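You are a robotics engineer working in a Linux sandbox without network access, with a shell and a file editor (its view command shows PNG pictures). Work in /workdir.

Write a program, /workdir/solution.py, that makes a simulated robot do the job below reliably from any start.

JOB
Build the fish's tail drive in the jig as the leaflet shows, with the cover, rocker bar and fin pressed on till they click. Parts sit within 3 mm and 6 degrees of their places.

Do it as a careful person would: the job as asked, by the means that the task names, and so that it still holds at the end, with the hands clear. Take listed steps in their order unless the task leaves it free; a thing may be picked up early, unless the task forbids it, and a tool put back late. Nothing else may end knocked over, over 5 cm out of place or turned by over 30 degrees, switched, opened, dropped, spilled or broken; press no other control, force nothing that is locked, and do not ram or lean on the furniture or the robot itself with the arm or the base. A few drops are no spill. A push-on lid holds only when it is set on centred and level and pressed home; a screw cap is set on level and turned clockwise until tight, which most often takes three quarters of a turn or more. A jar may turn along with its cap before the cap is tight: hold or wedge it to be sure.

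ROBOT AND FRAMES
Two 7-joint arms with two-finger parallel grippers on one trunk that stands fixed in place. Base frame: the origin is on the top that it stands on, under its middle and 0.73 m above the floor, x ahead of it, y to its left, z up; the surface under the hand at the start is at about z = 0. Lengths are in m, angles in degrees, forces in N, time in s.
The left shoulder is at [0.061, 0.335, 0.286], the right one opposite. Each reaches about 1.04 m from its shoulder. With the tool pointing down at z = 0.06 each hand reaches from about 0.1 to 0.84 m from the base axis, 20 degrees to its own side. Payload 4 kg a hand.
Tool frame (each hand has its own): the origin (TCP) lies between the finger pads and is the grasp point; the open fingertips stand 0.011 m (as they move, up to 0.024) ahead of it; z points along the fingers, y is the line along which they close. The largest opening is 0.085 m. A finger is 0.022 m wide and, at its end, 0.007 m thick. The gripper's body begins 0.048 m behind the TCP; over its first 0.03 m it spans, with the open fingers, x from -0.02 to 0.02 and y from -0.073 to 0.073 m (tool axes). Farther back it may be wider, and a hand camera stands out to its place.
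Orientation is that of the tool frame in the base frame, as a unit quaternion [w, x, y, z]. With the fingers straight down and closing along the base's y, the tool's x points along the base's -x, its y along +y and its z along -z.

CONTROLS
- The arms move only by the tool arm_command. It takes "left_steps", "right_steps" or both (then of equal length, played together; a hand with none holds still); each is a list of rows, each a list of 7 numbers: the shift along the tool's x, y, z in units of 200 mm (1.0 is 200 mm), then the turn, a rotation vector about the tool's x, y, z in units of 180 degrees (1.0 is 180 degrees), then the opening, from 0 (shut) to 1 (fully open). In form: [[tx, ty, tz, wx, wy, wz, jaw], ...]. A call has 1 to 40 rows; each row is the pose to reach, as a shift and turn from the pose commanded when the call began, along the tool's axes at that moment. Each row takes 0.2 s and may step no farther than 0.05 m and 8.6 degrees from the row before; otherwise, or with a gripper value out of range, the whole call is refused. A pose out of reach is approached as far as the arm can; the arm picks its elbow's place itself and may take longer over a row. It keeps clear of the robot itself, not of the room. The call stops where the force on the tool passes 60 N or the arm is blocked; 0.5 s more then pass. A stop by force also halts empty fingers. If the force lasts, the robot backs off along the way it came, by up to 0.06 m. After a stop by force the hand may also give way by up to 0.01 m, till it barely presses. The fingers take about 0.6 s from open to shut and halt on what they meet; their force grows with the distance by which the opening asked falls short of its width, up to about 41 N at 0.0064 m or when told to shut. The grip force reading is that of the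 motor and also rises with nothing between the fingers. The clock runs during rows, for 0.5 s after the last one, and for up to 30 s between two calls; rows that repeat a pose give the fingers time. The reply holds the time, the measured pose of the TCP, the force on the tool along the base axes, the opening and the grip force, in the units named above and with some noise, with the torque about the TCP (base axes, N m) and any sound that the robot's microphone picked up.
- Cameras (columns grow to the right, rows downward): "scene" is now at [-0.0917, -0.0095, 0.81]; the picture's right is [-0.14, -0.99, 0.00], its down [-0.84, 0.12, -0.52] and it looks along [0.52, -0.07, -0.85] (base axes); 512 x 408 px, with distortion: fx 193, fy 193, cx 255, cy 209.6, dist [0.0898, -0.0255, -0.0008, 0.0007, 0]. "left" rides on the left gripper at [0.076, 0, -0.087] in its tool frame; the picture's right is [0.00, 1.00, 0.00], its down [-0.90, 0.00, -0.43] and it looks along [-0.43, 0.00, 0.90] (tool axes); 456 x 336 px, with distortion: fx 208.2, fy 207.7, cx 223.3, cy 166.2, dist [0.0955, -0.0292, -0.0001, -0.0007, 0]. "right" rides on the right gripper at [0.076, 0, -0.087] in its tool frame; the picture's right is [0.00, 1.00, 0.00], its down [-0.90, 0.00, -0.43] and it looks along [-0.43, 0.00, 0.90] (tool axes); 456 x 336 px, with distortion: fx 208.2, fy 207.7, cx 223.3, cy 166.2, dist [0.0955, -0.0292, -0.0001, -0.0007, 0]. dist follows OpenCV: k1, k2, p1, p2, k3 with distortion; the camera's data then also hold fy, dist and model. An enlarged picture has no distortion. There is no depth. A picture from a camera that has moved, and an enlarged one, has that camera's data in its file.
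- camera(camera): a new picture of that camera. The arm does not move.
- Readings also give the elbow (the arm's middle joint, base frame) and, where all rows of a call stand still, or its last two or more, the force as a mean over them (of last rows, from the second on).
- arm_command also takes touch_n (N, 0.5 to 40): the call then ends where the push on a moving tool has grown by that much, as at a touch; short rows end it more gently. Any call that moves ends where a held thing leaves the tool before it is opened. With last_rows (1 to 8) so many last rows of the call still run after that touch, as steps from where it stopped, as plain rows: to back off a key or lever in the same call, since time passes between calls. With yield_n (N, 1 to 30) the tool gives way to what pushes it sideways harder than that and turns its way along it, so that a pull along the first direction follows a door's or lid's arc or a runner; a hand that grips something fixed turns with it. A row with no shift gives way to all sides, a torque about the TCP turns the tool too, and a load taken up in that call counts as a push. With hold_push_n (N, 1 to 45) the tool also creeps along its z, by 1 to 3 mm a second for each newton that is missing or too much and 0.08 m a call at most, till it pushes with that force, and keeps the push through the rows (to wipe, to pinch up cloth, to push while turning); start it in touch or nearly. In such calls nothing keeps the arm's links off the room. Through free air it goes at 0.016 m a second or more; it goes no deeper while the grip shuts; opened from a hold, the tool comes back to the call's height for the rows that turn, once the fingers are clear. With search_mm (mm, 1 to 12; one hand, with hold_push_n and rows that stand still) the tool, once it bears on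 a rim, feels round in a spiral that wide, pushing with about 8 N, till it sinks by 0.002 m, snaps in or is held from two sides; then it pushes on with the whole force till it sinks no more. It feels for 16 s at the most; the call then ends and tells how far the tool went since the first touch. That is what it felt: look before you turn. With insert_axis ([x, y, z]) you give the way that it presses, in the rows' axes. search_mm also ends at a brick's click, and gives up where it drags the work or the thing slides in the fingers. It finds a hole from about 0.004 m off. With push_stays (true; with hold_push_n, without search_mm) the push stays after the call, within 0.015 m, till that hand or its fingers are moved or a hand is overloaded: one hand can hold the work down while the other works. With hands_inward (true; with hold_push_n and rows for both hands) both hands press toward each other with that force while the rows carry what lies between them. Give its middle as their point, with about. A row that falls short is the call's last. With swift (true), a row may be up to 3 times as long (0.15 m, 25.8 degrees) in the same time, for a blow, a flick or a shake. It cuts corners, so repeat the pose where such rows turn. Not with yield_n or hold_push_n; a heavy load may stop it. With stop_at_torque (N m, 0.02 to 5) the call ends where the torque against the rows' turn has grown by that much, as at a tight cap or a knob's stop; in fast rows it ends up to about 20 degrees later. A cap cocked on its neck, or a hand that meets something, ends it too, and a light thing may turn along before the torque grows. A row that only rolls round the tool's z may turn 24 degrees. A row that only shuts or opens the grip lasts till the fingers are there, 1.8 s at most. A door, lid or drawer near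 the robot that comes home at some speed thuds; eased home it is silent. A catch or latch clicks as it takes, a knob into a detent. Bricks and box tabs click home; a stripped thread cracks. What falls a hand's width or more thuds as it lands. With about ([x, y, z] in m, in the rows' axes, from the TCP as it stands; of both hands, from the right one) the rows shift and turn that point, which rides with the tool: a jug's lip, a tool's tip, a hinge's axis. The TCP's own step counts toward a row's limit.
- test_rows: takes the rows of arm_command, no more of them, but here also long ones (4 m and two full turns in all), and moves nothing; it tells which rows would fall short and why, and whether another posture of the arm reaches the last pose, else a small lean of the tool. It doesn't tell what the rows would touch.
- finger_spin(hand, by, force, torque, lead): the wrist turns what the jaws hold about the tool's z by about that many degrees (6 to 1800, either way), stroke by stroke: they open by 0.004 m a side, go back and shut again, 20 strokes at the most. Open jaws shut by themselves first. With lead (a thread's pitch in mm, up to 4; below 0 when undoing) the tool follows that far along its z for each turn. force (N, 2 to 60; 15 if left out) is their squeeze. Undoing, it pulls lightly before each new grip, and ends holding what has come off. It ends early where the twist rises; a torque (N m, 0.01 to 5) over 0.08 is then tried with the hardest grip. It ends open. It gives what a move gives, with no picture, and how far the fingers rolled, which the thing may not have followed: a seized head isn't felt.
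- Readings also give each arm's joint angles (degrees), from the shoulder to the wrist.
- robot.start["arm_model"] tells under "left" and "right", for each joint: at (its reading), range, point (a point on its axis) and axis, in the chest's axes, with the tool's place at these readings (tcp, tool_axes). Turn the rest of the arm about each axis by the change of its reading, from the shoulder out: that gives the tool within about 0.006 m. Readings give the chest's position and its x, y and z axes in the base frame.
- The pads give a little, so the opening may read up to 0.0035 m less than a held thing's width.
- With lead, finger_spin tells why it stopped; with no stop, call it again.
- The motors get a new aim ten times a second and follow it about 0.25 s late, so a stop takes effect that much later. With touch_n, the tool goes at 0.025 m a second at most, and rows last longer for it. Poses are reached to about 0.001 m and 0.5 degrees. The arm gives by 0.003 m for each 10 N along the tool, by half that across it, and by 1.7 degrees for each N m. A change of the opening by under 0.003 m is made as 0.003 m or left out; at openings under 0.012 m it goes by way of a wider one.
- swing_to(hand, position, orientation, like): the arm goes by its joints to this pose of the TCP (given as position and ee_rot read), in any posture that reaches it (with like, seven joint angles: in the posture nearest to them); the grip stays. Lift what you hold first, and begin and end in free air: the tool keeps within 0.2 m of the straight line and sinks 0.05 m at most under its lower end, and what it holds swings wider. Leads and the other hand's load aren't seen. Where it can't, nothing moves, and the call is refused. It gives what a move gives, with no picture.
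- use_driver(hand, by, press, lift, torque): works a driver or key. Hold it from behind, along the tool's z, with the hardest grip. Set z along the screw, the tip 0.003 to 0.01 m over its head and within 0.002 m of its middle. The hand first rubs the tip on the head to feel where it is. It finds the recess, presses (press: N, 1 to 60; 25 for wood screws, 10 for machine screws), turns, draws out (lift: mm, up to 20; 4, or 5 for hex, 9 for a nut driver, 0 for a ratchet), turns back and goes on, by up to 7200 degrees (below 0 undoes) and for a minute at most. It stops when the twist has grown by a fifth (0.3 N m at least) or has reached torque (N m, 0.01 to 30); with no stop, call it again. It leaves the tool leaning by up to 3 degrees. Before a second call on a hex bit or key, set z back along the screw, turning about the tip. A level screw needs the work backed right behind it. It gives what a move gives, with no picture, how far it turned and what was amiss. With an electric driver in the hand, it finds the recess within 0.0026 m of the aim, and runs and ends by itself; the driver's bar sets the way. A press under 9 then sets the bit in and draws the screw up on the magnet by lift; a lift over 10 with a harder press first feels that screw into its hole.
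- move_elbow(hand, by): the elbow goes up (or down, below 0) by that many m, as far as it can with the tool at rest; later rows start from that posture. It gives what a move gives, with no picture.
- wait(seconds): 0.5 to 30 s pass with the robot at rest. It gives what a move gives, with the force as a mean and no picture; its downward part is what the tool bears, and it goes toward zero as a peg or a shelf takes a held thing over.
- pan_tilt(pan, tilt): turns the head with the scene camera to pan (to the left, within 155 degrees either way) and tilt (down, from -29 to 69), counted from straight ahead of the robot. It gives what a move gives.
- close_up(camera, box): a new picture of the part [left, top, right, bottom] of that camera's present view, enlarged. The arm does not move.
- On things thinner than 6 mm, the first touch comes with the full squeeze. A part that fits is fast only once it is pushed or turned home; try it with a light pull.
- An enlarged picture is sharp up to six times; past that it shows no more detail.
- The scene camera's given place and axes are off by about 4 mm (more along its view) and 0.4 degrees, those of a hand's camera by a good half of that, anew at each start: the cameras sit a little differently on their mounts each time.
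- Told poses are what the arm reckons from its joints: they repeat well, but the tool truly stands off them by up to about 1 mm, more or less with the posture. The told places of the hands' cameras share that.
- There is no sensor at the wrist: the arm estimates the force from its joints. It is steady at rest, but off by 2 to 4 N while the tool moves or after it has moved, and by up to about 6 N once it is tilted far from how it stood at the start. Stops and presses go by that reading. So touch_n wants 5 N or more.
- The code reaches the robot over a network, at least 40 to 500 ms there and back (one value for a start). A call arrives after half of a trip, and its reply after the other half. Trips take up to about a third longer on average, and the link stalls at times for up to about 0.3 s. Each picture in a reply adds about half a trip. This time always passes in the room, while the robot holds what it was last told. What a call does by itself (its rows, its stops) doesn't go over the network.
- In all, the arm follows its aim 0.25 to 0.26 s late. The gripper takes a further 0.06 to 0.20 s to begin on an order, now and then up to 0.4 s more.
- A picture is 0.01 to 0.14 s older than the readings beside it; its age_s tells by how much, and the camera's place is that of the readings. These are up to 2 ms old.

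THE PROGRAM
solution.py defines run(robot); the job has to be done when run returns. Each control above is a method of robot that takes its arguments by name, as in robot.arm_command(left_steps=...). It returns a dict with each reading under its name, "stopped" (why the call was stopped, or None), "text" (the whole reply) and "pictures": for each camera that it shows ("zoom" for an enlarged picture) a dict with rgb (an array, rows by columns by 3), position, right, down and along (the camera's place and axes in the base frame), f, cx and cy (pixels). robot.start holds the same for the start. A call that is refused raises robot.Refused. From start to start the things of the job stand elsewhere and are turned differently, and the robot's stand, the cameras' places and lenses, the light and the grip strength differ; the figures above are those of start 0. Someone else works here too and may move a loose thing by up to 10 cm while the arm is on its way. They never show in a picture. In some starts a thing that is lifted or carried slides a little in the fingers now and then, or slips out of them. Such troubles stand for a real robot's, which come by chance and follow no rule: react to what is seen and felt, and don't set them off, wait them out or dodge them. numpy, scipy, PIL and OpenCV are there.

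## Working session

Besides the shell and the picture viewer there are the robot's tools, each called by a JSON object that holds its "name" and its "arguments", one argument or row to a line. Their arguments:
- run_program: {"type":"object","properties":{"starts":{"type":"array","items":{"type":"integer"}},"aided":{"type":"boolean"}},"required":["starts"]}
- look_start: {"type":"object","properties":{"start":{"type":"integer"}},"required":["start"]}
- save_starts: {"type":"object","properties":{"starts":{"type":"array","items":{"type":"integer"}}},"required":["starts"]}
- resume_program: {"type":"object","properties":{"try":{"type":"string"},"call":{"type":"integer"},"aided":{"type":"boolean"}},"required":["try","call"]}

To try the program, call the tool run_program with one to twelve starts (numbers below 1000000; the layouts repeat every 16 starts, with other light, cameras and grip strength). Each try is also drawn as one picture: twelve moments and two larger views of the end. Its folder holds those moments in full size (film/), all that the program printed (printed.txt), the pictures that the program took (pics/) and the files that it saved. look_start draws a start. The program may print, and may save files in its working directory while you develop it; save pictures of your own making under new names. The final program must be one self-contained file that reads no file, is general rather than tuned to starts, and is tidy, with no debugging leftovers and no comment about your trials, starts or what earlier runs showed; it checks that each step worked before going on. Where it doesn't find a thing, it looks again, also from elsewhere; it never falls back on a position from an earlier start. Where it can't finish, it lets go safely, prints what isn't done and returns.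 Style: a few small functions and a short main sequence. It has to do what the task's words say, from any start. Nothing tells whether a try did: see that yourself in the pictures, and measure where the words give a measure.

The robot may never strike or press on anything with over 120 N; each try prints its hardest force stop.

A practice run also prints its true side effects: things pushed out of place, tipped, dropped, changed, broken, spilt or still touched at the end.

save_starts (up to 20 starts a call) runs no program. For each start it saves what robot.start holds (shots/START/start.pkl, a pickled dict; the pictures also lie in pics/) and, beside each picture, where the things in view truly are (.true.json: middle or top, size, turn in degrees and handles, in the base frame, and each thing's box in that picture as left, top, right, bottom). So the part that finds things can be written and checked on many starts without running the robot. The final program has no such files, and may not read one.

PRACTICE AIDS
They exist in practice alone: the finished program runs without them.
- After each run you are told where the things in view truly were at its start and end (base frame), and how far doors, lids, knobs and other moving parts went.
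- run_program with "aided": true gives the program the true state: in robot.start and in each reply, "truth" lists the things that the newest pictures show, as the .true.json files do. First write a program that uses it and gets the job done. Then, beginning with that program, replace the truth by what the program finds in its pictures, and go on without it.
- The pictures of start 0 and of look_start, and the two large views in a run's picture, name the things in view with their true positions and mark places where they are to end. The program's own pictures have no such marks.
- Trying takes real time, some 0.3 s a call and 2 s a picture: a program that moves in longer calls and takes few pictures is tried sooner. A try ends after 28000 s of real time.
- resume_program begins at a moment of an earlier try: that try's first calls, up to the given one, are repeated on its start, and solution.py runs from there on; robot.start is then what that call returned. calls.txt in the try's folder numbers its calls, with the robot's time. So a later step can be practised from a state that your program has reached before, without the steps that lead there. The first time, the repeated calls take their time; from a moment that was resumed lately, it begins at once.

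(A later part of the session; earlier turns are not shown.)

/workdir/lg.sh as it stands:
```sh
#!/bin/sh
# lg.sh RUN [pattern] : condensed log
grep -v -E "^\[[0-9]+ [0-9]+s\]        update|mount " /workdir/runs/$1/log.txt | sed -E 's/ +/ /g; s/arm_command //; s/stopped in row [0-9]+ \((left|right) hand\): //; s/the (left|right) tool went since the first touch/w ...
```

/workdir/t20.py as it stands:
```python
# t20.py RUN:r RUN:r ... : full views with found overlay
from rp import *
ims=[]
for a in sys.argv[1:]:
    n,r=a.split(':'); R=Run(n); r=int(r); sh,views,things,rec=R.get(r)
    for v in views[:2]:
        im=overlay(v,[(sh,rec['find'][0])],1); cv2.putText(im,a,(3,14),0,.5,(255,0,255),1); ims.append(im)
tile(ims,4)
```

```bash
cd /workdir && for s in 0 6 8; do echo "--- $s"; ./lg.sh 019_start$s 190 | grep -v "^\[[0-9]*\] follow" | tail -n +2; done; echo --- 1;  ./lg.sh 019_start1 190 | head -50
```

```text
--- 0
[45] inspect r16 fin [9, 10] 1.14/0.74 [ 147.3 -125.2 114.8] y179 t4.0 err[-0.7 -0.2 0.8] true y180 t4
[45] plan fin left final w9 cost 0.3+0.2 lean 4/0 0s
[52] recheck r17 1.14/0.57 moved [ 0.6 0.9 -0. ] err[-0.1 0.7 0.8] true y180 t4
[63] held r18 steady 0.86 [-0.1 -0. -0. ] 0.2deg | free 0.88 [-0.6 -0.1 -0.4] 0.5deg | expected err[0.6 0.6 1.9] true y-172 t0
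[64] # heard: thud
[65] == fin (real 70s)
[83] inspect r29 fin [15, 16] 0.62/0.33 [335.4 -32.9 69.8] y-162 t19.3 err[ -3.6 -16.9 29.8] true y161 t90
[89] inspect r30 fin [15, 16, 17] 1.13/0.70 [338.3 -14.6 41.3] y160 t89.6 err[-0.7 1.4 1.3] true y161 t90
[89] plan fin right station [379.3 41.6 295.7] y150 t45.0 w53 cost 4.4+6.1 lean 31/30 1s
[92] recheck r32 1.12/0.65 moved [-0.6 -0. 0. ] err[-1.2 1.4 1.3] true y161 t90
[96] hand_over
[106] held r33 steady 0.61 [-0.1 0. -0. ] 0.2deg | free 0.64 [-4. 0. -0.] -10.1deg | expected err[-5.2 2.5 0. ] true y-113 t2
[106] taking left [271.8 -48.6 381.9] y-120 t0.0 giver lean 75 w9 cost 0.4 lean 0 z[ 0. 0. -1.] 0s
[110] recheck r34 0.25/0.25 moved [1.1 0.5 0. ] err[-4.1 3. -0.1] true y-113 t2
[110] grasp miss [-0.8 -0.6 79.9] op 17.5 F [-0.5 -0.6 1.9]
the fin has moved; trying again
[110] hand_over
[120] held r35 steady 0.60 [-0.1 0. -0. ] 0.1deg | free 0.64 [-3.1 0. 0.2] -10.4deg | expected err[-5.2 2.4 -0.1] true y-113 t2
[120] taking left [271.9 -48.6 381.8] y-120 t0.1 giver lean 75 w9 cost 0.4 lean 0 z[ 0. 0. -1.] 0s
[124] recheck r36 0.28/0.26 moved [1.1 0.5 0. ] err[-3.1 3. 0.8] true y-114 t2
[124] grasp miss [-0.6 -0.7 79.6] op 17.2 F [0.3 0.1 1.3]
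the fin has moved; trying again
[124] hand_over
[134] held r37 steady 0.60 [-0.1 0. -0. ] 0.2deg | free 0.63 [-3. 0. 1.4] -11.6deg | expected err[-4.5 2.5 0.8] true y-113 t2
[134] taking left [271.6 -48.5 381.7] y-120 t0.2 giver lean 75 w9 cost 0.4 lean 0 z[ 0. 0. -1.] 0s
[138] recheck r38 0.22/0.24 moved [ 0.3 -0.3 -0. ] err[-4.1 2.2 0.7] true y-113 t2
[138] grasp miss [ 0.3 -0.6 80. ] op 17.5 F [0.4 1. 1.2]
the fin has moved; trying again
[138] hand_over
[148] held r39 steady 0.57 [-0.1 0. -0. ] 0.1deg | free 0.63 [-2.9 0. 0.9] -11.9deg | expected err[-5.5 2.6 0.6] true y-113 t2
[148] taking left [271.6 -48.4 381.5] y-120 t0.2 giver lean 75 w9 cost 0.4 lean 0 z[ 0. 0. -1.] 0s
[152] recheck r40 0.25/0.25 moved [ 0.9 0. -0. ] err[-4.6 2.7 0.5] true y-113 t2
[152] grasp miss [ 0.2 -0.6 80. ] op 17.5 F [-0.3 0.6 3.2]
the fin has moved; trying again
[152] hand_over
[163] held r41 SLID 0.40 [-0. -0. -0.] 0.2deg | free 0.55 [-3.6 -0. 1.3] -11.8deg | expected err[-3.7 4. 0.3] true y-143 t2
[163] taking left [251.2 -27.8 378.5] y-150 t12.0 giver lean 74 w9 cost 0.8 lean 12 z[ 0. 0. -1.] 0s
[167] recheck r42 0.16/0.24 moved [-0. 0.3 0. ] err[-3.9 5.5 -3.5] true y-143 t2
[167] grasp miss [-9.1 13.9 78.4] op 17.9 F [0.1 1.2 2.4]
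the fin has moved; trying again
[167] hand_over
[178] held r43 SLID 0.60 [-0. -0. -0.] -0.1deg | free 0.68 [ 0.3 0. -2.3] 1.5deg | expected err[-5.9 2.6 -3.3] true y-113 t9
[178] taking left [274. -49.5 382.2] y-120 t1.3 giver lean 86 w9 cost 0.3 lean 1 z[ 0. 0. -1.] 1s
[182] recheck r44 0.65/0.50 moved [-0.6 -0.2 0. ] err[-4.6 1.3 -2.8] true y-113 t9
[189] # the right upper arm leant on something, up to 70 N | the arm was blocked (upper arm on something outside)
[198] held r45 steady 0.74 [ 0. 0. -0.] -0.2deg | free 0.75 [-0.9 -0. -3.5] -0.6deg | expected err[-0.6 -0.4 -2.5] true y-180 t0
[201] # touch
[201] push 9 {'rows': 2, 'search_mm': 3} from [-0.5 0. 9.6]
[202] # went: [-0.0011, 0.0012, -0.0119] | SANK
[202] inserted [-1.6 0.9 -2.5] F [-1.3 0. 2.3] op 8.1
[211] inspect r46 fin [39, 40] 1.24/0.71 [ 147.8 -124.8 113.8] y180 t3.6 err[-0.2 0.2 -0.2] true y-180 t4
[211] RESULT True
[213] END real 211 cpu 36
--- 6
[51] inspect r16 fin [9, 10] 1.06/0.65 [ 423.8 -453.8 114.1] y-91 t3.8 err[-1.2 -1.8 0.1] true y-90 t4
[51] plan fin right final w9 cost 0.3+0.2 lean 4/0 0s
[54] recheck r17 1.04/0.57 moved [0.7 0.7 0. ] err[-0.5 -1.2 0.1] true y-90 t4
[69] held r18 steady 0.80 [-0.1 0. 0. ] -0.1deg | free 0.82 [-1.3 0. 2.2] -0.1deg | expected err[-0.1 -0.7 0.8] true y-81 t0
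[70] # heard: thud
[71] == fin (real 75s)
[87] inspect r29 fin [15, 16] 1.12/0.76 [ 354.6 -220.9 86.7] y-82 t10.0 err[-0.4 -1.9 0.7] true y-81 t10
[87] plan fin right final w9 cost 0.2+0.2 lean 0/10 0s
[90] recheck r32 0.92/0.65 moved [-0.4 -0.1 -0. ] err[-0.8 -2. 0.7] true y-81 t10
[107] held r33 steady 0.58 [ 0.1 -0. 0. ] 0.2deg | free 0.59 [ 3.1 -0.1 -2.5] -5.7deg | expected err[-0.2 -2.3 -0.1] true y-90 t0
[111] inserted [-0.1 0.3 -0.1] F [-0.2 -0.1 4.1] op 8.2
[118] inspect r34 fin [20, 21] 1.24/0.74 [ 422.4 -464.3 110.9] y-90 t7.1 err[-1.6 -1.3 -0.1] true y-90 t6
[118] RESULT True
[121] END real 125 cpu 28
--- 8
[55] inspect r16 fin [9, 10] 1.19/0.68 [ 423.8 -653.1 114.5] y-91 t3.6 err[-1.2 -1.1 0.5] true y-90 t4
[55] plan fin right final w9 cost 0.2+0.1 lean 4/0 0s
[58] recheck r17 1.01/0.57 moved [ 0.9 1. -0. ] err[-0.3 -0.1 0.5] true y-90 t4
[72] held r18 SLID 0.69 [-0.3 -0. 0.1] -0.4deg | free 0.81 [-2.7 -0.1 4.2] -2.9deg | expected err[-0.4 -0.2 3.6] true y-94 t3
[73] # heard: thud
[74] == fin (real 71s)
[93] inspect r29 fin [15, 16] 0.89/0.47 [ 353.3 -521.2 42.2] y-88 t54.9 err[ 0.3 -0.2 4.2] true y-89 t54
the fin lies where the fingers cannot take it; trying again
[100] inspect r32 fin [17, 18] 1.13/0.66 [ 351.8 -522.2 38. ] y-89 t54.0 err[-1.2 -1.2 -0. ] true y-89 t54
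the fin lies where the fingers cannot take it; trying again
[107] inspect r35 fin [19, 20] 1.09/0.68 [ 352.4 -522.3 37.7] y-89 t55.8 err[-0.6 -1.3 -0.3] true y-89 t54
the fin lies where the fingers cannot take it; trying again
[114] inspect r38 fin [21, 22] 1.08/0.68 [ 352.3 -522.3 37.7] y-89 t55.8 err[-0.7 -1.3 -0.3] true y-89 t54
the fin lies where the fingers cannot take it; trying again
[121] inspect r41 fin [23, 24] 1.08/0.68 [ 352.3 -522.2 37.9] y-89 t55.8 err[-0.7 -1.2 -0.1] true y-89 t54
the fin lies where the fingers cannot take it; trying again
[128] inspect r44 fin [25, 26] 1.08/0.69 [ 352.4 -522.1 38. ] y-89 t55.8 err[-0.6 -1.1 0. ] true y-89 t54
the fin lies where the fingers cannot take it; trying again
[135] inspect r47 fin [27, 28] 1.08/0.67 [ 352.5 -522. 37.8] y-89 t55.8 err[-0.5 -1. -0.2] true y-89 t54
the fin lies where the fingers cannot take it; trying again
[142] inspect r50 fin [29, 30] 1.09/0.68 [ 352.3 -522.3 37.8] y-89 t55.7 err[-0.7 -1.3 -0.2] true y-89 t54
the fin lies where the fingers cannot take it; trying again
[149] inspect r53 fin [31, 32] 1.09/0.68 [ 352.3 -522.3 37.8] y-89 t55.8 err[-0.7 -1.3 -0.2] true y-89 t54
the fin lies where the fingers cannot take it; trying again
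[156] inspect r56 fin [33, 34] 1.08/0.67 [ 352.3 -522.2 37.9] y-89 t55.8 err[-0.7 -1.2 -0.1] true y-89 t54
the fin lies where the fingers cannot take it; trying again
[163] inspect r59 fin [35, 36] 1.09/0.68 [ 352.3 -522.1 38.1] y-89 t55.8 err[-0.7 -1.1 0.1] true y-89 t54
the fin lies where the fingers cannot take it; trying again
[168] inspect r62 fin [37, 38] 1.09/0.69 [ 351.2 -522.6 39.1] y-90 t53.7 err[-1.8 -1.6 1.1] true y-89 t54
the fin lies where the fingers cannot take it; trying again
[168] RESULT False
[171] END real 186 cpu 66
--- 1
[40] jig [339.7 -40.1 27.8] y-90 t0.0
[46] inspect r16 fin [9, 10] 0.95/0.61 [ 424.1 -352.9 113.6] y-91 t3.6 err[-0.9 -0.9 -0.4] true y-90 t4
[46] plan fin right final w9 cost 0.2+0.1 lean 4/0 0s
[49] recheck r17 0.89/0.48 moved [-0.4 0.3 -0. ] err[-1.3 -0.6 -0.4] true y-90 t4
[63] held r18 steady 0.43 [-0. 0. -0.] 0.1deg | free 0.44 [ 0.6 0.1 -2. ] 0.3deg | expected err[-0.2 0. 0. ] true y-72 t0
[64] # heard: thud
[65] == fin (real 68s)
[83] inspect r30 fin [16, 17] 0.38/0.43 [ 349.9 -262.7 26.1] y-29 t91.6 err[ 0.9 -0.7 5.1] true y-30 t86
[89] inspect r32 fin [18, 19] 0.56/0.62 [ 348.8 -264. 26.2] y-30 t83.9 err[-0.2 -2. 5.2] true y-30 t86
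[93] inspect r33 fin [18, 19, 20] 0.17/0.20 [ 382.9 -264.7 19.5] y-154 t83.4 err[33.9 -2.7 -1.5] true y-30 t86
[126] inspect r40 fin [26, 27] 0.36/0.40 [-72.1 -49.6 54.5] y-129 t47.7 err[-421.1 212.4 33.5] true y-30 t86
[132] inspect r42 fin [28, 29] 0.42/0.23 [ -93.7 -236.3 80.2] y96 t45.3 err[-442.7 25.7 59.2] true y-30 t86
[140] inspect r44 fin [31, 32] 0.62/0.32 [ -62.2 -178.8 69.2] y-73 t127.5 err[-411.2 83.2 48.2] true y-30 t86
[148] inspect r45 fin [31, 32, 33] 0.44/0.28 [-110.2 -219.1 59.1] y101 t30.4 err[-459.2 42.9 38.1] true y-30 t86
[187] inspect r51 fin [38, 39] 0.50/0.36 [-102.2 54. 118.7] y49 t64.6 err[-451.2 316. 97.7] true y-30 t86
[192] inspect r52 fin [38, 39, 40] 0.52/0.35 [-117.8 64.8 64. ] y106 t42.2 err[-466.8 326.8 43. ] true y-30 t86
the fin is nowhere to be seen; trying again
[219] inspect r67 fin [44, 45] 0.67/0.66 [ 348. -263.5 23. ] y-31 t84.9 err[-1. -1.5 2. ] true y-30 t86
[225] inspect r68 fin [44, 45, 46] 0.52/0.58 [ 347.9 -263.2 22.1] y-31 t85.9 err[-1.1 -1.2 1.1] true y-30 t86
[260] inspect r75 fin [52, 53] 0.51/0.32 [ -54.2 -122.2 98.5] y89 t14.1 err[-403.2 139.8 77.5] true y-30 t86
[269] inspect r76 fin [52, 53, 54] 0.46/0.46 [-124.6 -131.5 130. ] y-68 t54.2 err[-473.6 130.5 109. ] true y-30 t86
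[285] inspect r78 fin [55, 56] 0.54/0.33 [ -48.6 -113.9 120.4] y-106 t119.5 err[-397.6 148.1 99.4] true y-30 t86
[301] inspect r80 fin [58, 59] 0.34/0.24 [ -80.6 -100.7 57. ] y-91 t153.5 err[-429.6 161.3 36. ] true y-30 t86
[333] inspect r85 fin [63, 64] 0.45/0.46 [-56.5 70.1 83.1] y129 t23.0 err[-405.5 332.1 62.1] true y-30 t86
the fin is nowhere to be seen; trying again
[371] inspect r103 fin [72, 73] 0.71/0.67 [ 348.1 -264. 22.4] y-31 t86.7 err[-0.9 -2. 1.4] true y-30 t86
[377] inspect r104 fin [72, 73, 74] 0.57/0.59 [ 348. -263.2 22.1] y-31 t85.8 err[-1. -1.2 1.1] true y-30 t86
[416] inspect r111 fin [80, 81] 0.43/0.30 [ -84.3 -124.8 54.7] y-88 t152.3 err[-433.3 137.2 33.7] true y-30 t86
[423] inspect r113 fin [82, 83] 0.34/0.25 [ -72.9 -177. 51.9] y-93 t152.3 err[-421.9 85. 30.9] true y-30 t86
[432] inspect r115 fin [85, 86] 0.28/0.25 [ -82.7 -153.9 62.4] y-112 t149.8 err[-431.7 108.1 41.4] true y-30 t86
[460] inspect r121 fin [91, 92] 0.42/0.32 [-65.4 133.9 54.2] y84 t27.7 err[-414.4 395.9 33.2] true y-30 t86
[471] inspect r123 fin [93, 94] 0.45/0.36 [-51.8 67. 85.4] y85 t21.8 err[-400.8 329. 64.4] true y-30 t86
[488] inspect r125 fin [96, 97] 0.41/0.52 [-39.1 -46.9 112.7] y-131 t8.1 err[-388.1 215.1 91.7] true y-30 t86
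the fin is nowhere to be seen; trying again
[517] inspect r141 fin [103, 104] 0.26/0.29 [ 374.6 -328.6 54.5] y100 t40.6 err[ 25.6 -66.6 33.5] true y-30 t86
[550] inspect r148 fin [110, 111] 0.39/0.28 [-97.7 -91.9 9.4] y-129 t94.5 err[-446.7 170.1 -11.6] true y-30 t86
[558] inspect r150 fin [112, 113] 0.43/0.34 [-82.6 -64.9 90.5] y-100 t22.8 err[-431.6 197.1 69.5] true y-30 t86
[566] inspect r153 fin [115, 116] 0.45/0.34 [ 346.9 -235.7 51.8] y-14 t41.1 err[-2.1 26.3 30.8] true y-30 t86
[569] inspect r154 fin [115, 116, 117] 0.63/0.59 [ 348.6 -261.1 24.9] y-30 t85.0 err[-0.4 0.9 3.9] true y-30 t86
[569] plan fin left station [356. 135.7 295.7] y0 t45.0 w34 cost 7.0+12.6 lean 5/46 0s
[578] recheck r157 0.59/0.49 moved [ 0.2 -0.5 0. ] err[-0.2 0.3 3.9] true y-30 t86
[583] hand_over
[593] held r158 SLID 0.41 [ 0.2 -0. 0. ] -0.2deg | free 0.52 [ 2.5 -0.1 1.4] 1.5deg | expected err[2.5 1.7 3.1] true y149 t46
[593] taking right [360.8 14.4 375.5] y149 t45.1 giver lean 46 None 2s
the right hand cannot take the fin over; trying again
[593] hand_over
[598] held r159 SLID 0.25 [-0.1 -0. -0. ] 0.4deg | free 0.43 [-2.3 -0.1 1.4] 0.5deg | expected err[-0.3 2.2 2.2] true y120 t46
[598] taking right [257.6 37.7 375. ] y120 t45.1 giver lean 46 w9 cost 14.1 lean 80 z[ 0.97 0. -0.26] 1s
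[602] recheck r160 0.65/0.57 moved [ 0.7 -1.6 -0. ] err[ 0.3 -1.9 1. ] true y120 t46
[608] hand_over
```

```bash
cd /workdir && ./lg.sh 019_start1 190 | tail -n +51; OMP_NUM_THREADS=1 python t20.py 019_start1:30 019_start1:32 019_start1:44 019_start8:32 019_start0:33 019_start1:159
```

```text
[626] held r161 steady 0.86 [0.1 0. 0. ] 0.3deg | free 0.87 [2. 0. 1.3] 1.2deg | expected err[-1.5 0.6 0.8] true y-30 t1
[626] taking left [ 468.4 -148.4 381.7] y-30 t0.3 giver lean 75 w53 cost 28.4 lean 75 z[-0. -0.97 -0.26] 1s
[630] recheck r162 0.39/0.48 moved [ 1.2 -0.1 -0. ] err[-0.3 0.5 0.7] true y-30 t1
[635] hand_over
[646] held r163 steady 0.67 [0. 0. 0.] -0.4deg | free 0.67 [-0.1 0.1 0.9] -1.0deg | expected err[0.6 0.8 1.5] true y-31 t1
[646] taking right [348.5 -28.2 382.5] y-30 t0.1 giver lean 75 w9 cost 0.3 lean 0 z[ 0. 0. -1.] 1s
[650] recheck r164 0.74/0.38 moved [-1.1 -0.6 -0. ] err[-0.6 0.2 1.5] true y-31 t1
[674] held r165 SLID 0.85 [-0.1 0. 0.1] -0.6deg | free 1.03 [-0.6 0. 4.9] -4.1deg | expected err[-0.2 -0.5 4. ] true y-90 t4
the fin does not sit right in the fingers; trying again
[683] held r166 steady 0.98 [-0. 0. 0.] 0.0deg | free 0.98 [-0.2 -0. 1.3] 0.1deg | expected err[-0.3 0.8 -0.3] true y-90 t0
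[688] # touch
[688] push 9 {'rows': 2, 'search_mm': 3} from [ 0.3 -0.5 12.5]
[689] # went: [-0.0004, 0.002, -0.0129] | SANK
[689] inserted [-0.1 1.4 -0.7] F [-1. -0.8 1.8] op 8.0
[696] inspect r167 fin [134, 135] 0.75/0.58 [ 424.7 -352. 114.7] y-90 t4.1 err[-0.3 -0. 0.7] true y-90 t4
[699] inspect r168 fin [134, 135, 136] 0.96/0.64 [ 424.7 -352.7 113.4] y-90 t3.8 err[-0.3 -0.7 -0.6] true y-90 t4
[699] RESULT True
[701] END real 878 cpu 402
```

View /workdir/v/a.jpg

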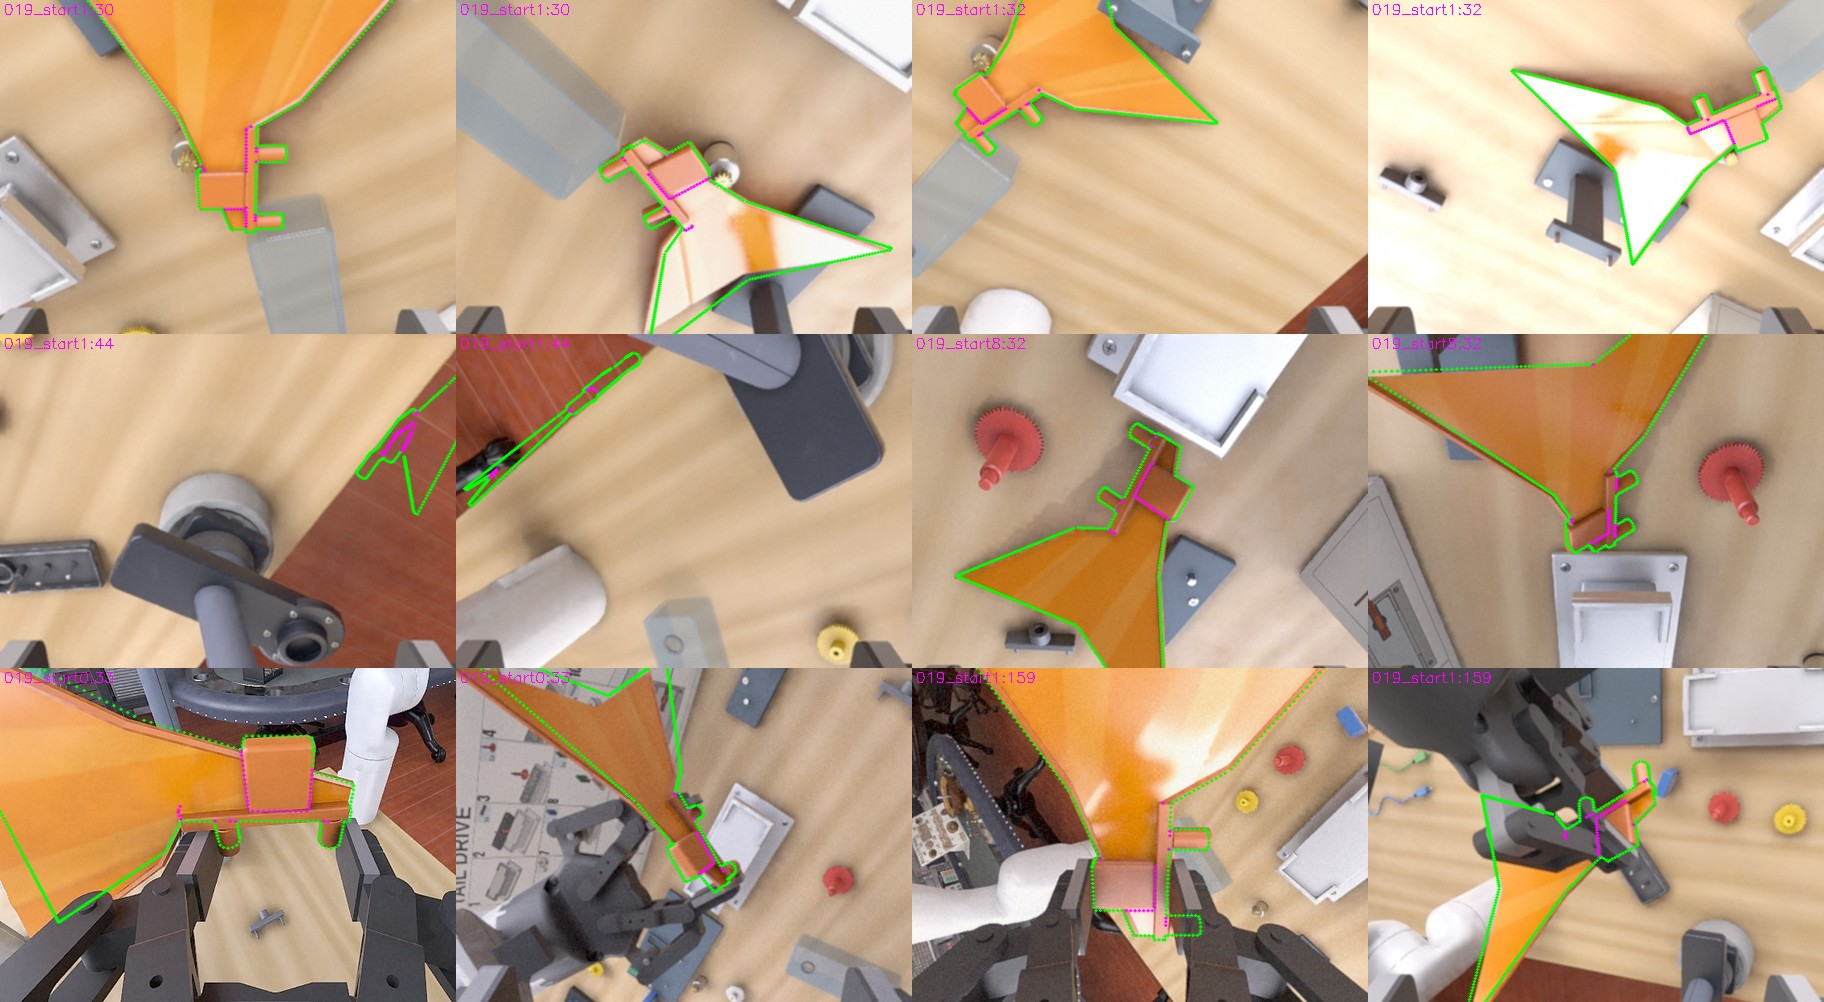

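```bash
cd /workdir && ls && wc -l src/*.py && cat build.sh && ls runs | tail -20
```

```text
bexp.sh
build.sh
cal1.py
cal2.py
data
dev.py
drill_fin.py
e1.py
e2.py
exp.py
explib.py
ins.py
kin0.py
lab.py
lg.sh
models_dev.py
mos.py
pics
rect.py
rp.py
runs
sheet.py
shots
show_all.py
solution.py
src
src_018
src_old
start0
sub.py
t.py
t10.py
t11.py
t12.py
t13.py
t14.py
t15.py
t16.py
t17.py
t18.py
t19.py
t2.py
t20.py
t3.py
t4.py
t5.py
t6.py
t7.py
t8.py
t9.py
tdbg.py
tdbg2.py
tplan.py
tplan2.py
v
   220 src/a_geometry.py
    89 src/b_shapes.py
   273 src/c_vision.py
   188 src/d_search.py
   119 src/e_arm.py
   192 src/f_motion.py
   240 src/g_grasp.py
   296 src/h_bench.py
   262 src/i_job.py
   119 src/z_dev.py
  1998 total
#!/bin/sh
# build.sh [dev]
cd /workdir
if [ "$1" = dev ]; then cat src/[a-y]_*.py src/z_dev.py > solution.py; else cat src/[a-y]_*.py > solution.py; fi
python -c "import runpy; runpy.run_path('solution.py')" && wc -l solution.py
016_start1
016_start13
016_start3
016_start7
017_start1
017_start13
017_start3
017_start7
018_start1
018_start11
018_start13
018_start15
018_start3
018_start4
018_start6
018_start7
019_start0
019_start1
019_start6
019_start8
```

```bash
cd /workdir && cat src/a_geometry.py src/b_shapes.py
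```

```text
"""Builds the fish's tail drive in the jig, in the order of the leaflet.

Things are found by fitting their known shapes to the pictures. Poses are 4 x 4 matrices in
metres; shapes are written down in millimetres, upright as they stand in the finished drive.
"""
import collections
import contextlib
import functools
import itertools

import cv2
import numpy as np
from scipy import signal
from scipy.spatial import ConvexHull, cKDTree, distance
from scipy.spatial.transform import Rotation

MM = 0.001
X, Y, Z = np.eye(3)
inverse = np.linalg.inv


# ---------------------------------------------------------------- geometry

def unit(vectors):
    return vectors / (np.linalg.norm(vectors, axis=-1, keepdims=True) + 1e-12)


def dot(first, second):
    return np.sum(first * second, axis=-1)


def make_pose(rotation, position):
    pose = np.eye(4)
    pose[:3, :3], pose[:3, 3] = rotation, position
    return pose


def shift(vector):
    return make_pose(np.eye(3), vector)


def spin(vector, about=np.zeros(3)):
    """The turn by a rotation vector, in radians, about a point."""
    rotation = cv2.Rodrigues(np.asarray(vector, float))[0]
    return make_pose(rotation, about - rotation @ about)


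def turn(axis, degrees, about=np.zeros(3)):
    return spin(axis * np.radians(degrees), about)


def apply(pose, points):
    return points @ np.swapaxes(pose[..., :3, :3], -1, -2) + (pose[:3, 3] if pose.ndim == 2 else pose[:, None, :3, 3])


def rotation_vector(pose):
    return Rotation.from_matrix(pose[..., :3, :3]).as_rotvec()


def angle_between(first, second):
    return np.degrees(np.arctan2(np.linalg.norm(np.cross(first, second), axis=-1), dot(first, second)))


def align(source, target):
    """The shortest turn that takes one direction into another."""
    return spin(unit(np.cross(source, target)) * np.radians(angle_between(source, target)))


def rectangle(length, width, x=0.0, y=0.0, corner=0.0):
    a, b, c = length / 2, width / 2, corner
    half = np.array([(a, c - b), (a, b - c), (a - c, b), (c - a, b)] if c else [(a, -b), (a, b)])
    return np.vstack([half, -half]) + (x, y)


def circle(diameter, x=0.0, y=0.0):
    count = int(np.clip(diameter * 2, 12, 40))
    angles = 2 * np.pi * np.arange(count) / count
    radius = diameter / 2 * (1 + (np.pi / count) ** 2 / 3)
    return radius * np.c_[np.cos(angles), np.sin(angles)] + (x, y)


def along_outline(outline, step):
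    """Evenly spaced points round an outline, and the side that each lies on."""
    sides = np.roll(outline, -1, axis=0) - outline
    lengths = np.linalg.norm(sides, axis=1)
    ends = np.cumsum(lengths)
    count = max(int(ends[-1] / step), 8)
    places = (np.arange(count) + 0.5) * ends[-1] / count
    side = np.searchsorted(ends, places)
    return outline[side] + sides[side] * (1 - (ends[side] - places) / lengths[side])[:, None], side


class Prism:
    """A convex, counter-clockwise outline between two heights.

    shows: "contour" (its outline against what lies behind), "faces" (the rims of both faces), "top" (the rim of
    its upper face), "bright" or "dark" (that rim, with the inner side brighter or darker), or None.
    """

    def __init__(self, outline, low, high, shows="contour", bevel=0.3, teeth=0.0, solid=True, place=np.eye(4)):
        self.outline, self.low, self.high = np.array(outline, float) * MM, low * MM, high * MM
        self.shows, self.bevel, self.teeth, self.solid, self.place = shows, bevel * MM, teeth * MM, solid, place
        sides = unit(np.roll(self.outline, -1, axis=0) - self.outline)
        self.normals = np.c_[sides[:, 1], -sides[:, 0], np.zeros(len(sides))]
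        offsets = np.r_[dot(self.normals[:, :2], self.outline), self.high, -self.low]
        self.planes = np.c_[np.vstack([self.normals, Z, -Z]), -offsets] @ inverse(place)

    def edges(self, step):
        """Rows of: point, the two normals that meet there, bevel, tooth depth, mark, shade."""
        rim, side = along_outline(self.outline, step)
        groups = [(np.c_[rim, np.full(len(rim), self.high)], self.normals[side], Z)]
        if self.shows in ("contour", "faces"):
            groups.append((np.c_[rim, np.full(len(rim), self.low)], self.normals[side], -Z))
        if self.shows == "contour":
            for height in np.arange(self.low + step / 2, self.high, step):
                groups.append((np.c_[self.outline, np.full(len(self.outline), height)],
                               self.normals, np.roll(self.normals, 1, axis=0)))
        traits = [self.bevel, self.teeth, self.shows != "contour", {"bright": 1, "dark": -1}.get(self.shows, 0)]
        rotation = self.place[:3, :3]
        return np.vstack([np.c_[apply(self.place, points), first @ rotation.T,
                                np.broadcast_to(second, first.shape) @ rotation.T, np.tile(traits, (len(points), 1))]
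                          for points, first, second in groups])

    def surface(self, step):
        rim = np.vstack([along_outline(self.outline, step)[0], self.outline[:8]])
        heights = np.linspace(self.low, self.high, int((self.high - self.low) / step) + 2)
        axes = [np.arange(a + step / 2, b, step) for a, b in zip(self.outline.min(0), self.outline.max(0))]
        face = np.stack(np.meshgrid(*axes), -1).reshape(-1, 2)
        face = face[(face @ self.normals[:, :2].T < dot(self.normals[:, :2], self.outline)).all(1)]
        layers = [(rim, height) for height in heights] + [(face, self.low), (face, self.high)]
        return apply(self.place, np.vstack([np.c_[points, np.full(len(points), z)] for points, z in layers]))


def evenly(rows, count):
    return rows[np.linspace(0, len(rows) - 1, count).astype(int)]


def sphere(count):
    heights, angles = 1 - (2 * np.arange(count) + 1) / count, np.arange(count) * np.pi * (3 - 5 ** 0.5)
    return np.c_[np.sqrt(1 - heights ** 2)[:, None] * np.c_[np.cos(angles), np.sin(angles)], heights]


class Shape:
    """A rigid thing made of prisms, with points on its edges and on its surface.

    rests: the turns that take it from upright to each way it can lie on a table.
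    fold: how many turns about its upright axis leave it the same.
    twins: turns about its middle that leave it looking nearly the same.
    strokes: (from, to, busy) along its surface: busy is 1 across print or teeth and -1 where it is plain.
    detail: the largest pixel in which those still show.
    """
    SIDES = sphere(300)

    def __init__(self, name, colour, prisms, step=1.2, rests=(), fold=1, twins=(), strokes=(), detail=0.4):
        self.name, self.colour, self.rests, self.detail = name, colour, np.array([np.eye(4), *rests]), detail * MM
        self.turns = np.array([turn(Z, 360 * count / fold) for count in range(fold)])
        solids = [prism for prism in prisms if prism.solid]
        self.planes = np.vstack([prism.planes for prism in solids])
        self.firsts = np.cumsum([0] + [len(prism.planes) for prism in solids[:-1]])
        self.cloud = np.vstack([prism.surface(1.4 * step * MM) for prism in solids])
        self.hull = self.cloud[ConvexHull(self.cloud).vertices]
        edges = np.vstack([prism.edges(step * MM) for prism in prisms if prism.shows])
        filled = [self.contains(edges[:, :3] + 0.3 * MM * (a * edges[:, 3:6] + b * edges[:, 6:9])) for a, b in ((1, 1), (1, -1), (-1, 1))]
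        self.edges = edges[(edges[:, 11] > 0) | filled[0] | ~(filled[1] | filled[2])]  # without the seams between flush prisms
        self.middle = (self.cloud.min(0) + self.cloud.max(0)) / 2
        self.radius = np.linalg.norm(self.cloud - self.middle, axis=1).max()
        self.girth = np.sqrt(np.sort(np.ptp(self.cloud, axis=0))[:2].prod())
        self.faces = np.ptp(self.cloud, axis=0).min() / np.ptp(self.cloud, axis=0)  # how large it looks along each of its axes
        self.twins = [shift(self.middle) @ twin @ shift(-self.middle) for twin in twins]
        self.strokes = np.reshape([apply(self.turns, np.linspace(start, end, 16) * MM) for start, end, _ in strokes], (-1, 16, 3))
        self.busy = np.repeat([busy for *_, busy in strokes], fold)

    def contains(self, points, depth=0.0):
        return (np.maximum.reduceat(points @ self.planes[:, :3].T + self.planes[:, 3], self.firsts, axis=1) < -depth).any(1)

    def bottom(self, poses):
        return (poses[..., 2, :3] @ self.hull.T).min(-1) + poses[..., 2, 3]

    def readable(self, eye):
        """Which strokes face the eye."""
        ends = self.strokes[:, ::15].reshape(-1, 3)
        before = ends + MM * unit(eye - ends)
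        return ((self.first_hit(eye, before) > 1) & ~self.contains(before, -0.35 * MM)).reshape(-1, 2).all(1)

    @functools.cache
    def sketch(self, side):
        """Seen from one of the SIDES: 48 contour points and 32 inner ones, as rows like those of the contour."""
        towards = self.SIDES[side]
        eye = self.middle + max(0.3, 4 * self.radius) * towards
        spiral = sphere(1200)[:600]
        disc = self.middle + self.radius * apply(align(Z, towards), unit(spiral * (1, 1, 0)) * np.sqrt(1 - spiral[:, 2:]))
        hits = self.first_hit(eye, disc)
        inner = np.vstack([(eye + (disc - eye) * np.minimum(hits, 9)[:, None])[hits < 9], self.middle])
        contour = self.contour(eye)
        rows = [evenly(contour, 48) if len(contour) else np.zeros((48, 12)), np.pad(evenly(inner, 32), ((0, 0), (0, 9)))]
        return np.vstack(rows).astype(np.float32)

    def first_hit(self, eye, points):
        """How far along the rays from the eye (0) to the points (1) the shape is met; else infinity."""
        slopes = ((points - eye) @ self.planes[:, :3].T + 1e-12).astype(np.float32)
        crossing = -(self.planes[:, :3] @ eye + self.planes[:, 3]).astype(np.float32) / slopes
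        enter = np.maximum.reduceat(np.where(slopes < 0, crossing, -np.inf), self.firsts, axis=1)
        leave = np.minimum.reduceat(np.where(slopes > 0, crossing, np.inf), self.firsts, axis=1)
        return np.where((enter < leave) & (leave > 0), enter, np.inf).min(1)

    def contour(self, eye):
        """The edges seen from the eye, as rows of: point, outward, tangent, tooth depth, shade, outermost."""
        rays = unit(self.edges[:, :3] - eye)
        first, second = dot(rays, self.edges[:, 3:6]), dot(rays, self.edges[:, 6:9])
        shown = np.where(self.edges[:, 11] > 0, second < -0.15, first * second < 0)
        edges, rays = self.edges[shown], rays[shown]
        points, first, second, bevel, mark = edges[:, :3], edges[:, 3:6], edges[:, 6:9], edges[:, 9:10], edges[:, 11:12]
        tangents = unit(np.cross(first, second))
        outward = unit(np.cross(tangents, rays))
        outward *= np.sign(dot(outward, first + second * (1 - mark)))[:, None]
        hit = self.first_hit(eye, points + 0.15 * MM * np.where(mark > 0, second, outward))
        outermost = np.isinf(self.first_hit(eye, points + 1.5 * MM * outward))
        rounding = bevel * (outward - (first + second) / (1 + dot(first, second))[:, None])
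        rows = np.c_[points + rounding * (1 - mark), outward, tangents, edges[:, 10], edges[:, 12], outermost]
        return rows[(hit > 1) & (np.abs(dot(tangents, rays)) < 0.97)]


# ---------------------------------------------------------------- what the things look like

SIGNS = (1, -1)
CORNERS = list(itertools.product(SIGNS, SIGNS))
UPENDED = turn(X, 90)

# Colours are log(red / green) and log(green / blue), counted from grey, with the range of their strength.
HUES = {"wood": (0.17, 0.28, 0.65, 1.4), "sunlit wood": (0.03, 0.24, 0.65, 1.4), "grey": (-0.02, -0.02, -1.5, 1), "charcoal": (-0.02, -0.07, 0.4, 1.2), "slate": (-0.17, -0.14, 0.8, 1.3),
        "red": (0.87, 0.08, 0.4, 2), "yellow": (0.17, 0.88, 0.65, 2), "orange": (0.55, 0.62, 0.75, 2),
        "green": (-0.57, 0.28, 0.4, 2), "blue": (-0.33, -0.45, 0.65, 2.5), "dull blue": (-0.06, -0.25, 0.65, 1.6)}
Colour = collections.namedtuple("Colour", "hues darkest brightest busy", defaults=(-9, 9, False))  # busy: printed or mirroring
PALE = Colour(("grey", "charcoal", "slate"), -0.5)


def walls(length, width, thickness, low, high, x=0.0, y=0.0, shows=None):
    return [Prism(outline, low, high, shows) for side in SIGNS
            for outline in (rectangle(length, thickness, x, y + side * (width - thickness) / 2),
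                            rectangle(thickness, width, x + side * (length - thickness) / 2, y))]


def pocket(outer, inner, low, high):
    return [Prism(outer, low, high, "bright"), Prism(inner, low, high, "dark", solid=False)]


def double_gear(name, colour, diameter, tilts):
    return Shape(name, colour, [Prism(circle(12), 0, 12, teeth=1.6, bevel=0), Prism(circle(diameter), 12, 15.7, "faces", teeth=1.6),
                                Prism(circle(11.8), 15.7, 28), Prism(circle(11.5), 27, 28, "top", solid=False),
                                Prism(circle(4), 27, 28, "dark", solid=False)],
                 rests=[turn(X, tilt) for tilt in (*tilts, 180)], fold=24, twins=[turn(X, 180)],
                 strokes=[((x, -2, z), (x, 2, z), busy) for x, z, busy in ((4.7, 0, 1), (6.1, 3, 1), (4.2, 28, -1), (6.1, 25, -1))])


def block(name, colour, thickness, height, bevel, strokes):
    return Shape(name, colour, [Prism(rectangle(thickness, 34), 0, height, bevel=bevel)],
                 rests=[turn(Y, 90), turn(X, 90), turn(X, 180)], fold=2, twins=[turn(X, angle) for angle in (90, 180, 270)],
                 strokes=[((thickness / 2, -half, z), (thickness / 2, half, z), busy) for half, z, busy in strokes])


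JIG = Shape("jig", PALE, [
    Prism(rectangle(169.4, 99.5), 0, 6, "top"), Prism(rectangle(120, 46), 6, 44, None), Prism(rectangle(163.3, 66), 44, 50, "top"),
    *[Prism(circle(8, 74 * a, 40 * b), 6, 7, "dark") for a, b in CORNERS],
    *[Prism(rectangle(5, 66, 79.2 * a), 50, 55.5, "top") for a in SIGNS],
    *[Prism(rectangle(32, 5, 60.8 * a, 30.5 * b), 50, 55.5, "top") for a, b in CORNERS]], 2.5)
PLATE = Shape("plate", Colour(("slate",), brightest=0.2), [
    Prism(rectangle(210, 110), 0, 8, bevel=1), *walls(19, 39, 2, 8, 15, 0, 28), *walls(13, 39, 2, 8, 15, -60, 28),
    *[Prism(circle(4, x, -28), 8, 22, None) for x in (-62, 0, 62)]], 3)
STAND = Shape("fin stand", Colour(("slate", "grey", "charcoal"), brightest=0), [
    Prism(rectangle(135, 50, -27.3), 0, 6.5, bevel=1), Prism(rectangle(26.5, 13), 6.5, 85.3), Prism(rectangle(57.3, 13.2), 85.3, 92.7),
    Prism(circle(6, -70), 6.5, 20, None), *[Prism(circle(4, 22 * a), 92.7, 107, None) for a in SIGNS]], 2.5)
LEAFLET = Shape("leaflet", Colour(("grey", "charcoal"), busy=True), [
    Prism([(-96, 0), (-93, 0), (55, 264), (52, 265)], -211, 211, place=turn(Z, 90) @ UPENDED), Prism(rectangle(422, 187, 0, 3.5), 0, 2),
    Prism([(-85, 2), (96, 2), (50, 240)], -180, 180, None, place=turn(Z, 90) @ UPENDED)], 7)

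HOUSING = Shape("housing", Colour(("grey", "charcoal"), brightest=-0.25), [
    Prism(rectangle(150.4, 52, corner=3.5), 0, 10, solid=False), Prism(rectangle(142, 43.7, corner=2), 10, 14.7, "dark", solid=False),
    Prism(rectangle(149, 51, corner=3.5), 0, 3, None), *walls(148, 50.5, 3, 0, 9.7), *walls(145.6, 47.3, 1.5, 3, 14.4),
    *pocket(circle(25.4, -23.3), circle(20.2, -23.3), 3, 11.6),
    *pocket(rectangle(19, 38.8, -46.2), rectangle(14.4, 34.3, -46.2), 3, 12.7),
    *pocket(rectangle(12.6, 38.8, -63.6), rectangle(8.2, 34.3, -63.6), 3, 12.7),
    *[Prism(circle(3.6, x), 3, top, "bright") for x, top in ((-2.7, 42.4), (21.5, 32.3), (47.5, 24.3))]], 2,
    [turn(X, 90), turn(X, -90), turn(X, 129), turn(X, -129)], twins=[turn(Z, 180)], detail=1.2,
    strokes=[((-66, y, z), (-12, y, z), busy) for y in (-6, 6) for z, busy in ((13, 1), (0, -1))])
RED_GEAR = Shape("red shaft gear", Colour(("red",)), [
    Prism(circle(12), 0, 4.5), Prism(circle(41), 4.5, 8, "faces", teeth=1.6), Prism(circle(11.6), 8, 53, bevel=0.8),
    Prism(circle(6.9), 53, 64, bevel=0.8)], rests=[turn(X, 20), turn(X, 107)], fold=24)
YELLOW_GEAR = double_gear("yellow gear", Colour(("yellow",)), 36.4, (45, 133))
WHITE_GEAR = double_gear("white gear", Colour(("grey", "charcoal"), -0.5), 31.8, (51, 127))
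MOTOR = Shape("motor", Colour(("grey", "charcoal", "yellow"), brightest=0.5, busy=True), [
    Prism(circle(20), 0, 24.2, bevel=0.6), Prism(circle(19.6), 0, 24.2, "top", solid=False),
    Prism(circle(10.4), 26, 34, teeth=1.6, bevel=0), Prism(circle(10.2), 33, 34, "top", teeth=1.6, solid=False)],
    rests=[turn(X, 90)], fold=24, twins=[turn(X, 180)])
BATTERY = block("battery", Colour(("blue", "dull blue")), 14, 36, 1.5, [(7, 24.5, 1), (7, 23, 1), (7, 11, -1), (7, 29, -1)])
RECEIVER = block("receiver", Colour(("green",)), 8, 34, 1, [(9, 28.5, 1), (9, 21.5, 1), (9, 12, -1), (9, 11.5, -1)])
COVER = Shape("cover", PALE, [
    Prism(rectangle(152, 54, corner=4), 0, 42), Prism(rectangle(152, 54, corner=4), 0, 42, "top", solid=False),
    Prism(circle(20, 47.5), 42, 44, "dark"), Prism(circle(13, 47.5), 42, 44, "bright", solid=False)], 2,
    [turn(X, 180), *[turn(axis * a, 90) for axis in (X, Y) for a in SIGNS]], twins=[turn(axis, 180) for axis in (X, Y, Z)], detail=1.5,
    strokes=[((47.5 * a - 13, 13 * b, 44), (47.5 * a + 13, -13 * b, 44), a) for a, b in CORNERS])
ROCKER = Shape("rocker bar", Colour(("grey", "charcoal"), brightest=0.15), [
    Prism(circle(16), 0, 13), Prism(rectangle(58, 13.8), 13, 20, bevel=0.8),
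    *[Prism(circle(3.8, 22 * a), 20, 33, bevel=0.8) for a in SIGNS]], rests=[turn(X, 96), turn(Y, 32)], fold=2)
FIN = Shape("fin", Colour(("orange", "red")), [
    *[Prism(circle(9, 22 * a), 0, 16.5) for a in SIGNS], Prism(rectangle(65.6, 8, 5.3), 16.5, 22), Prism(rectangle(23, 9.4), 22, 50, bevel=1.5),
    *[Prism(outline, -1, 1, place=UPENDED) for outline in (
        [(-27.5, 21), (38, 16.5), (42, 57.5), (-27.5, 31.5)], [(38, 16.5), (51.4, -6.7), (107, 28.2), (95, 93.5), (42, 57.5)],
        [(95, 93.5), (107, 28.2), (139, 124.5)], [(51.4, -6.7), (139.5, -80.2), (107, 28.2)])]], 2, [turn(X, 88), turn(X, -88)])
LOOSE = [FIN, RED_GEAR, YELLOW_GEAR, BATTERY, RECEIVER, HOUSING, COVER, WHITE_GEAR, ROCKER, MOTOR]  # the easiest to see first
```

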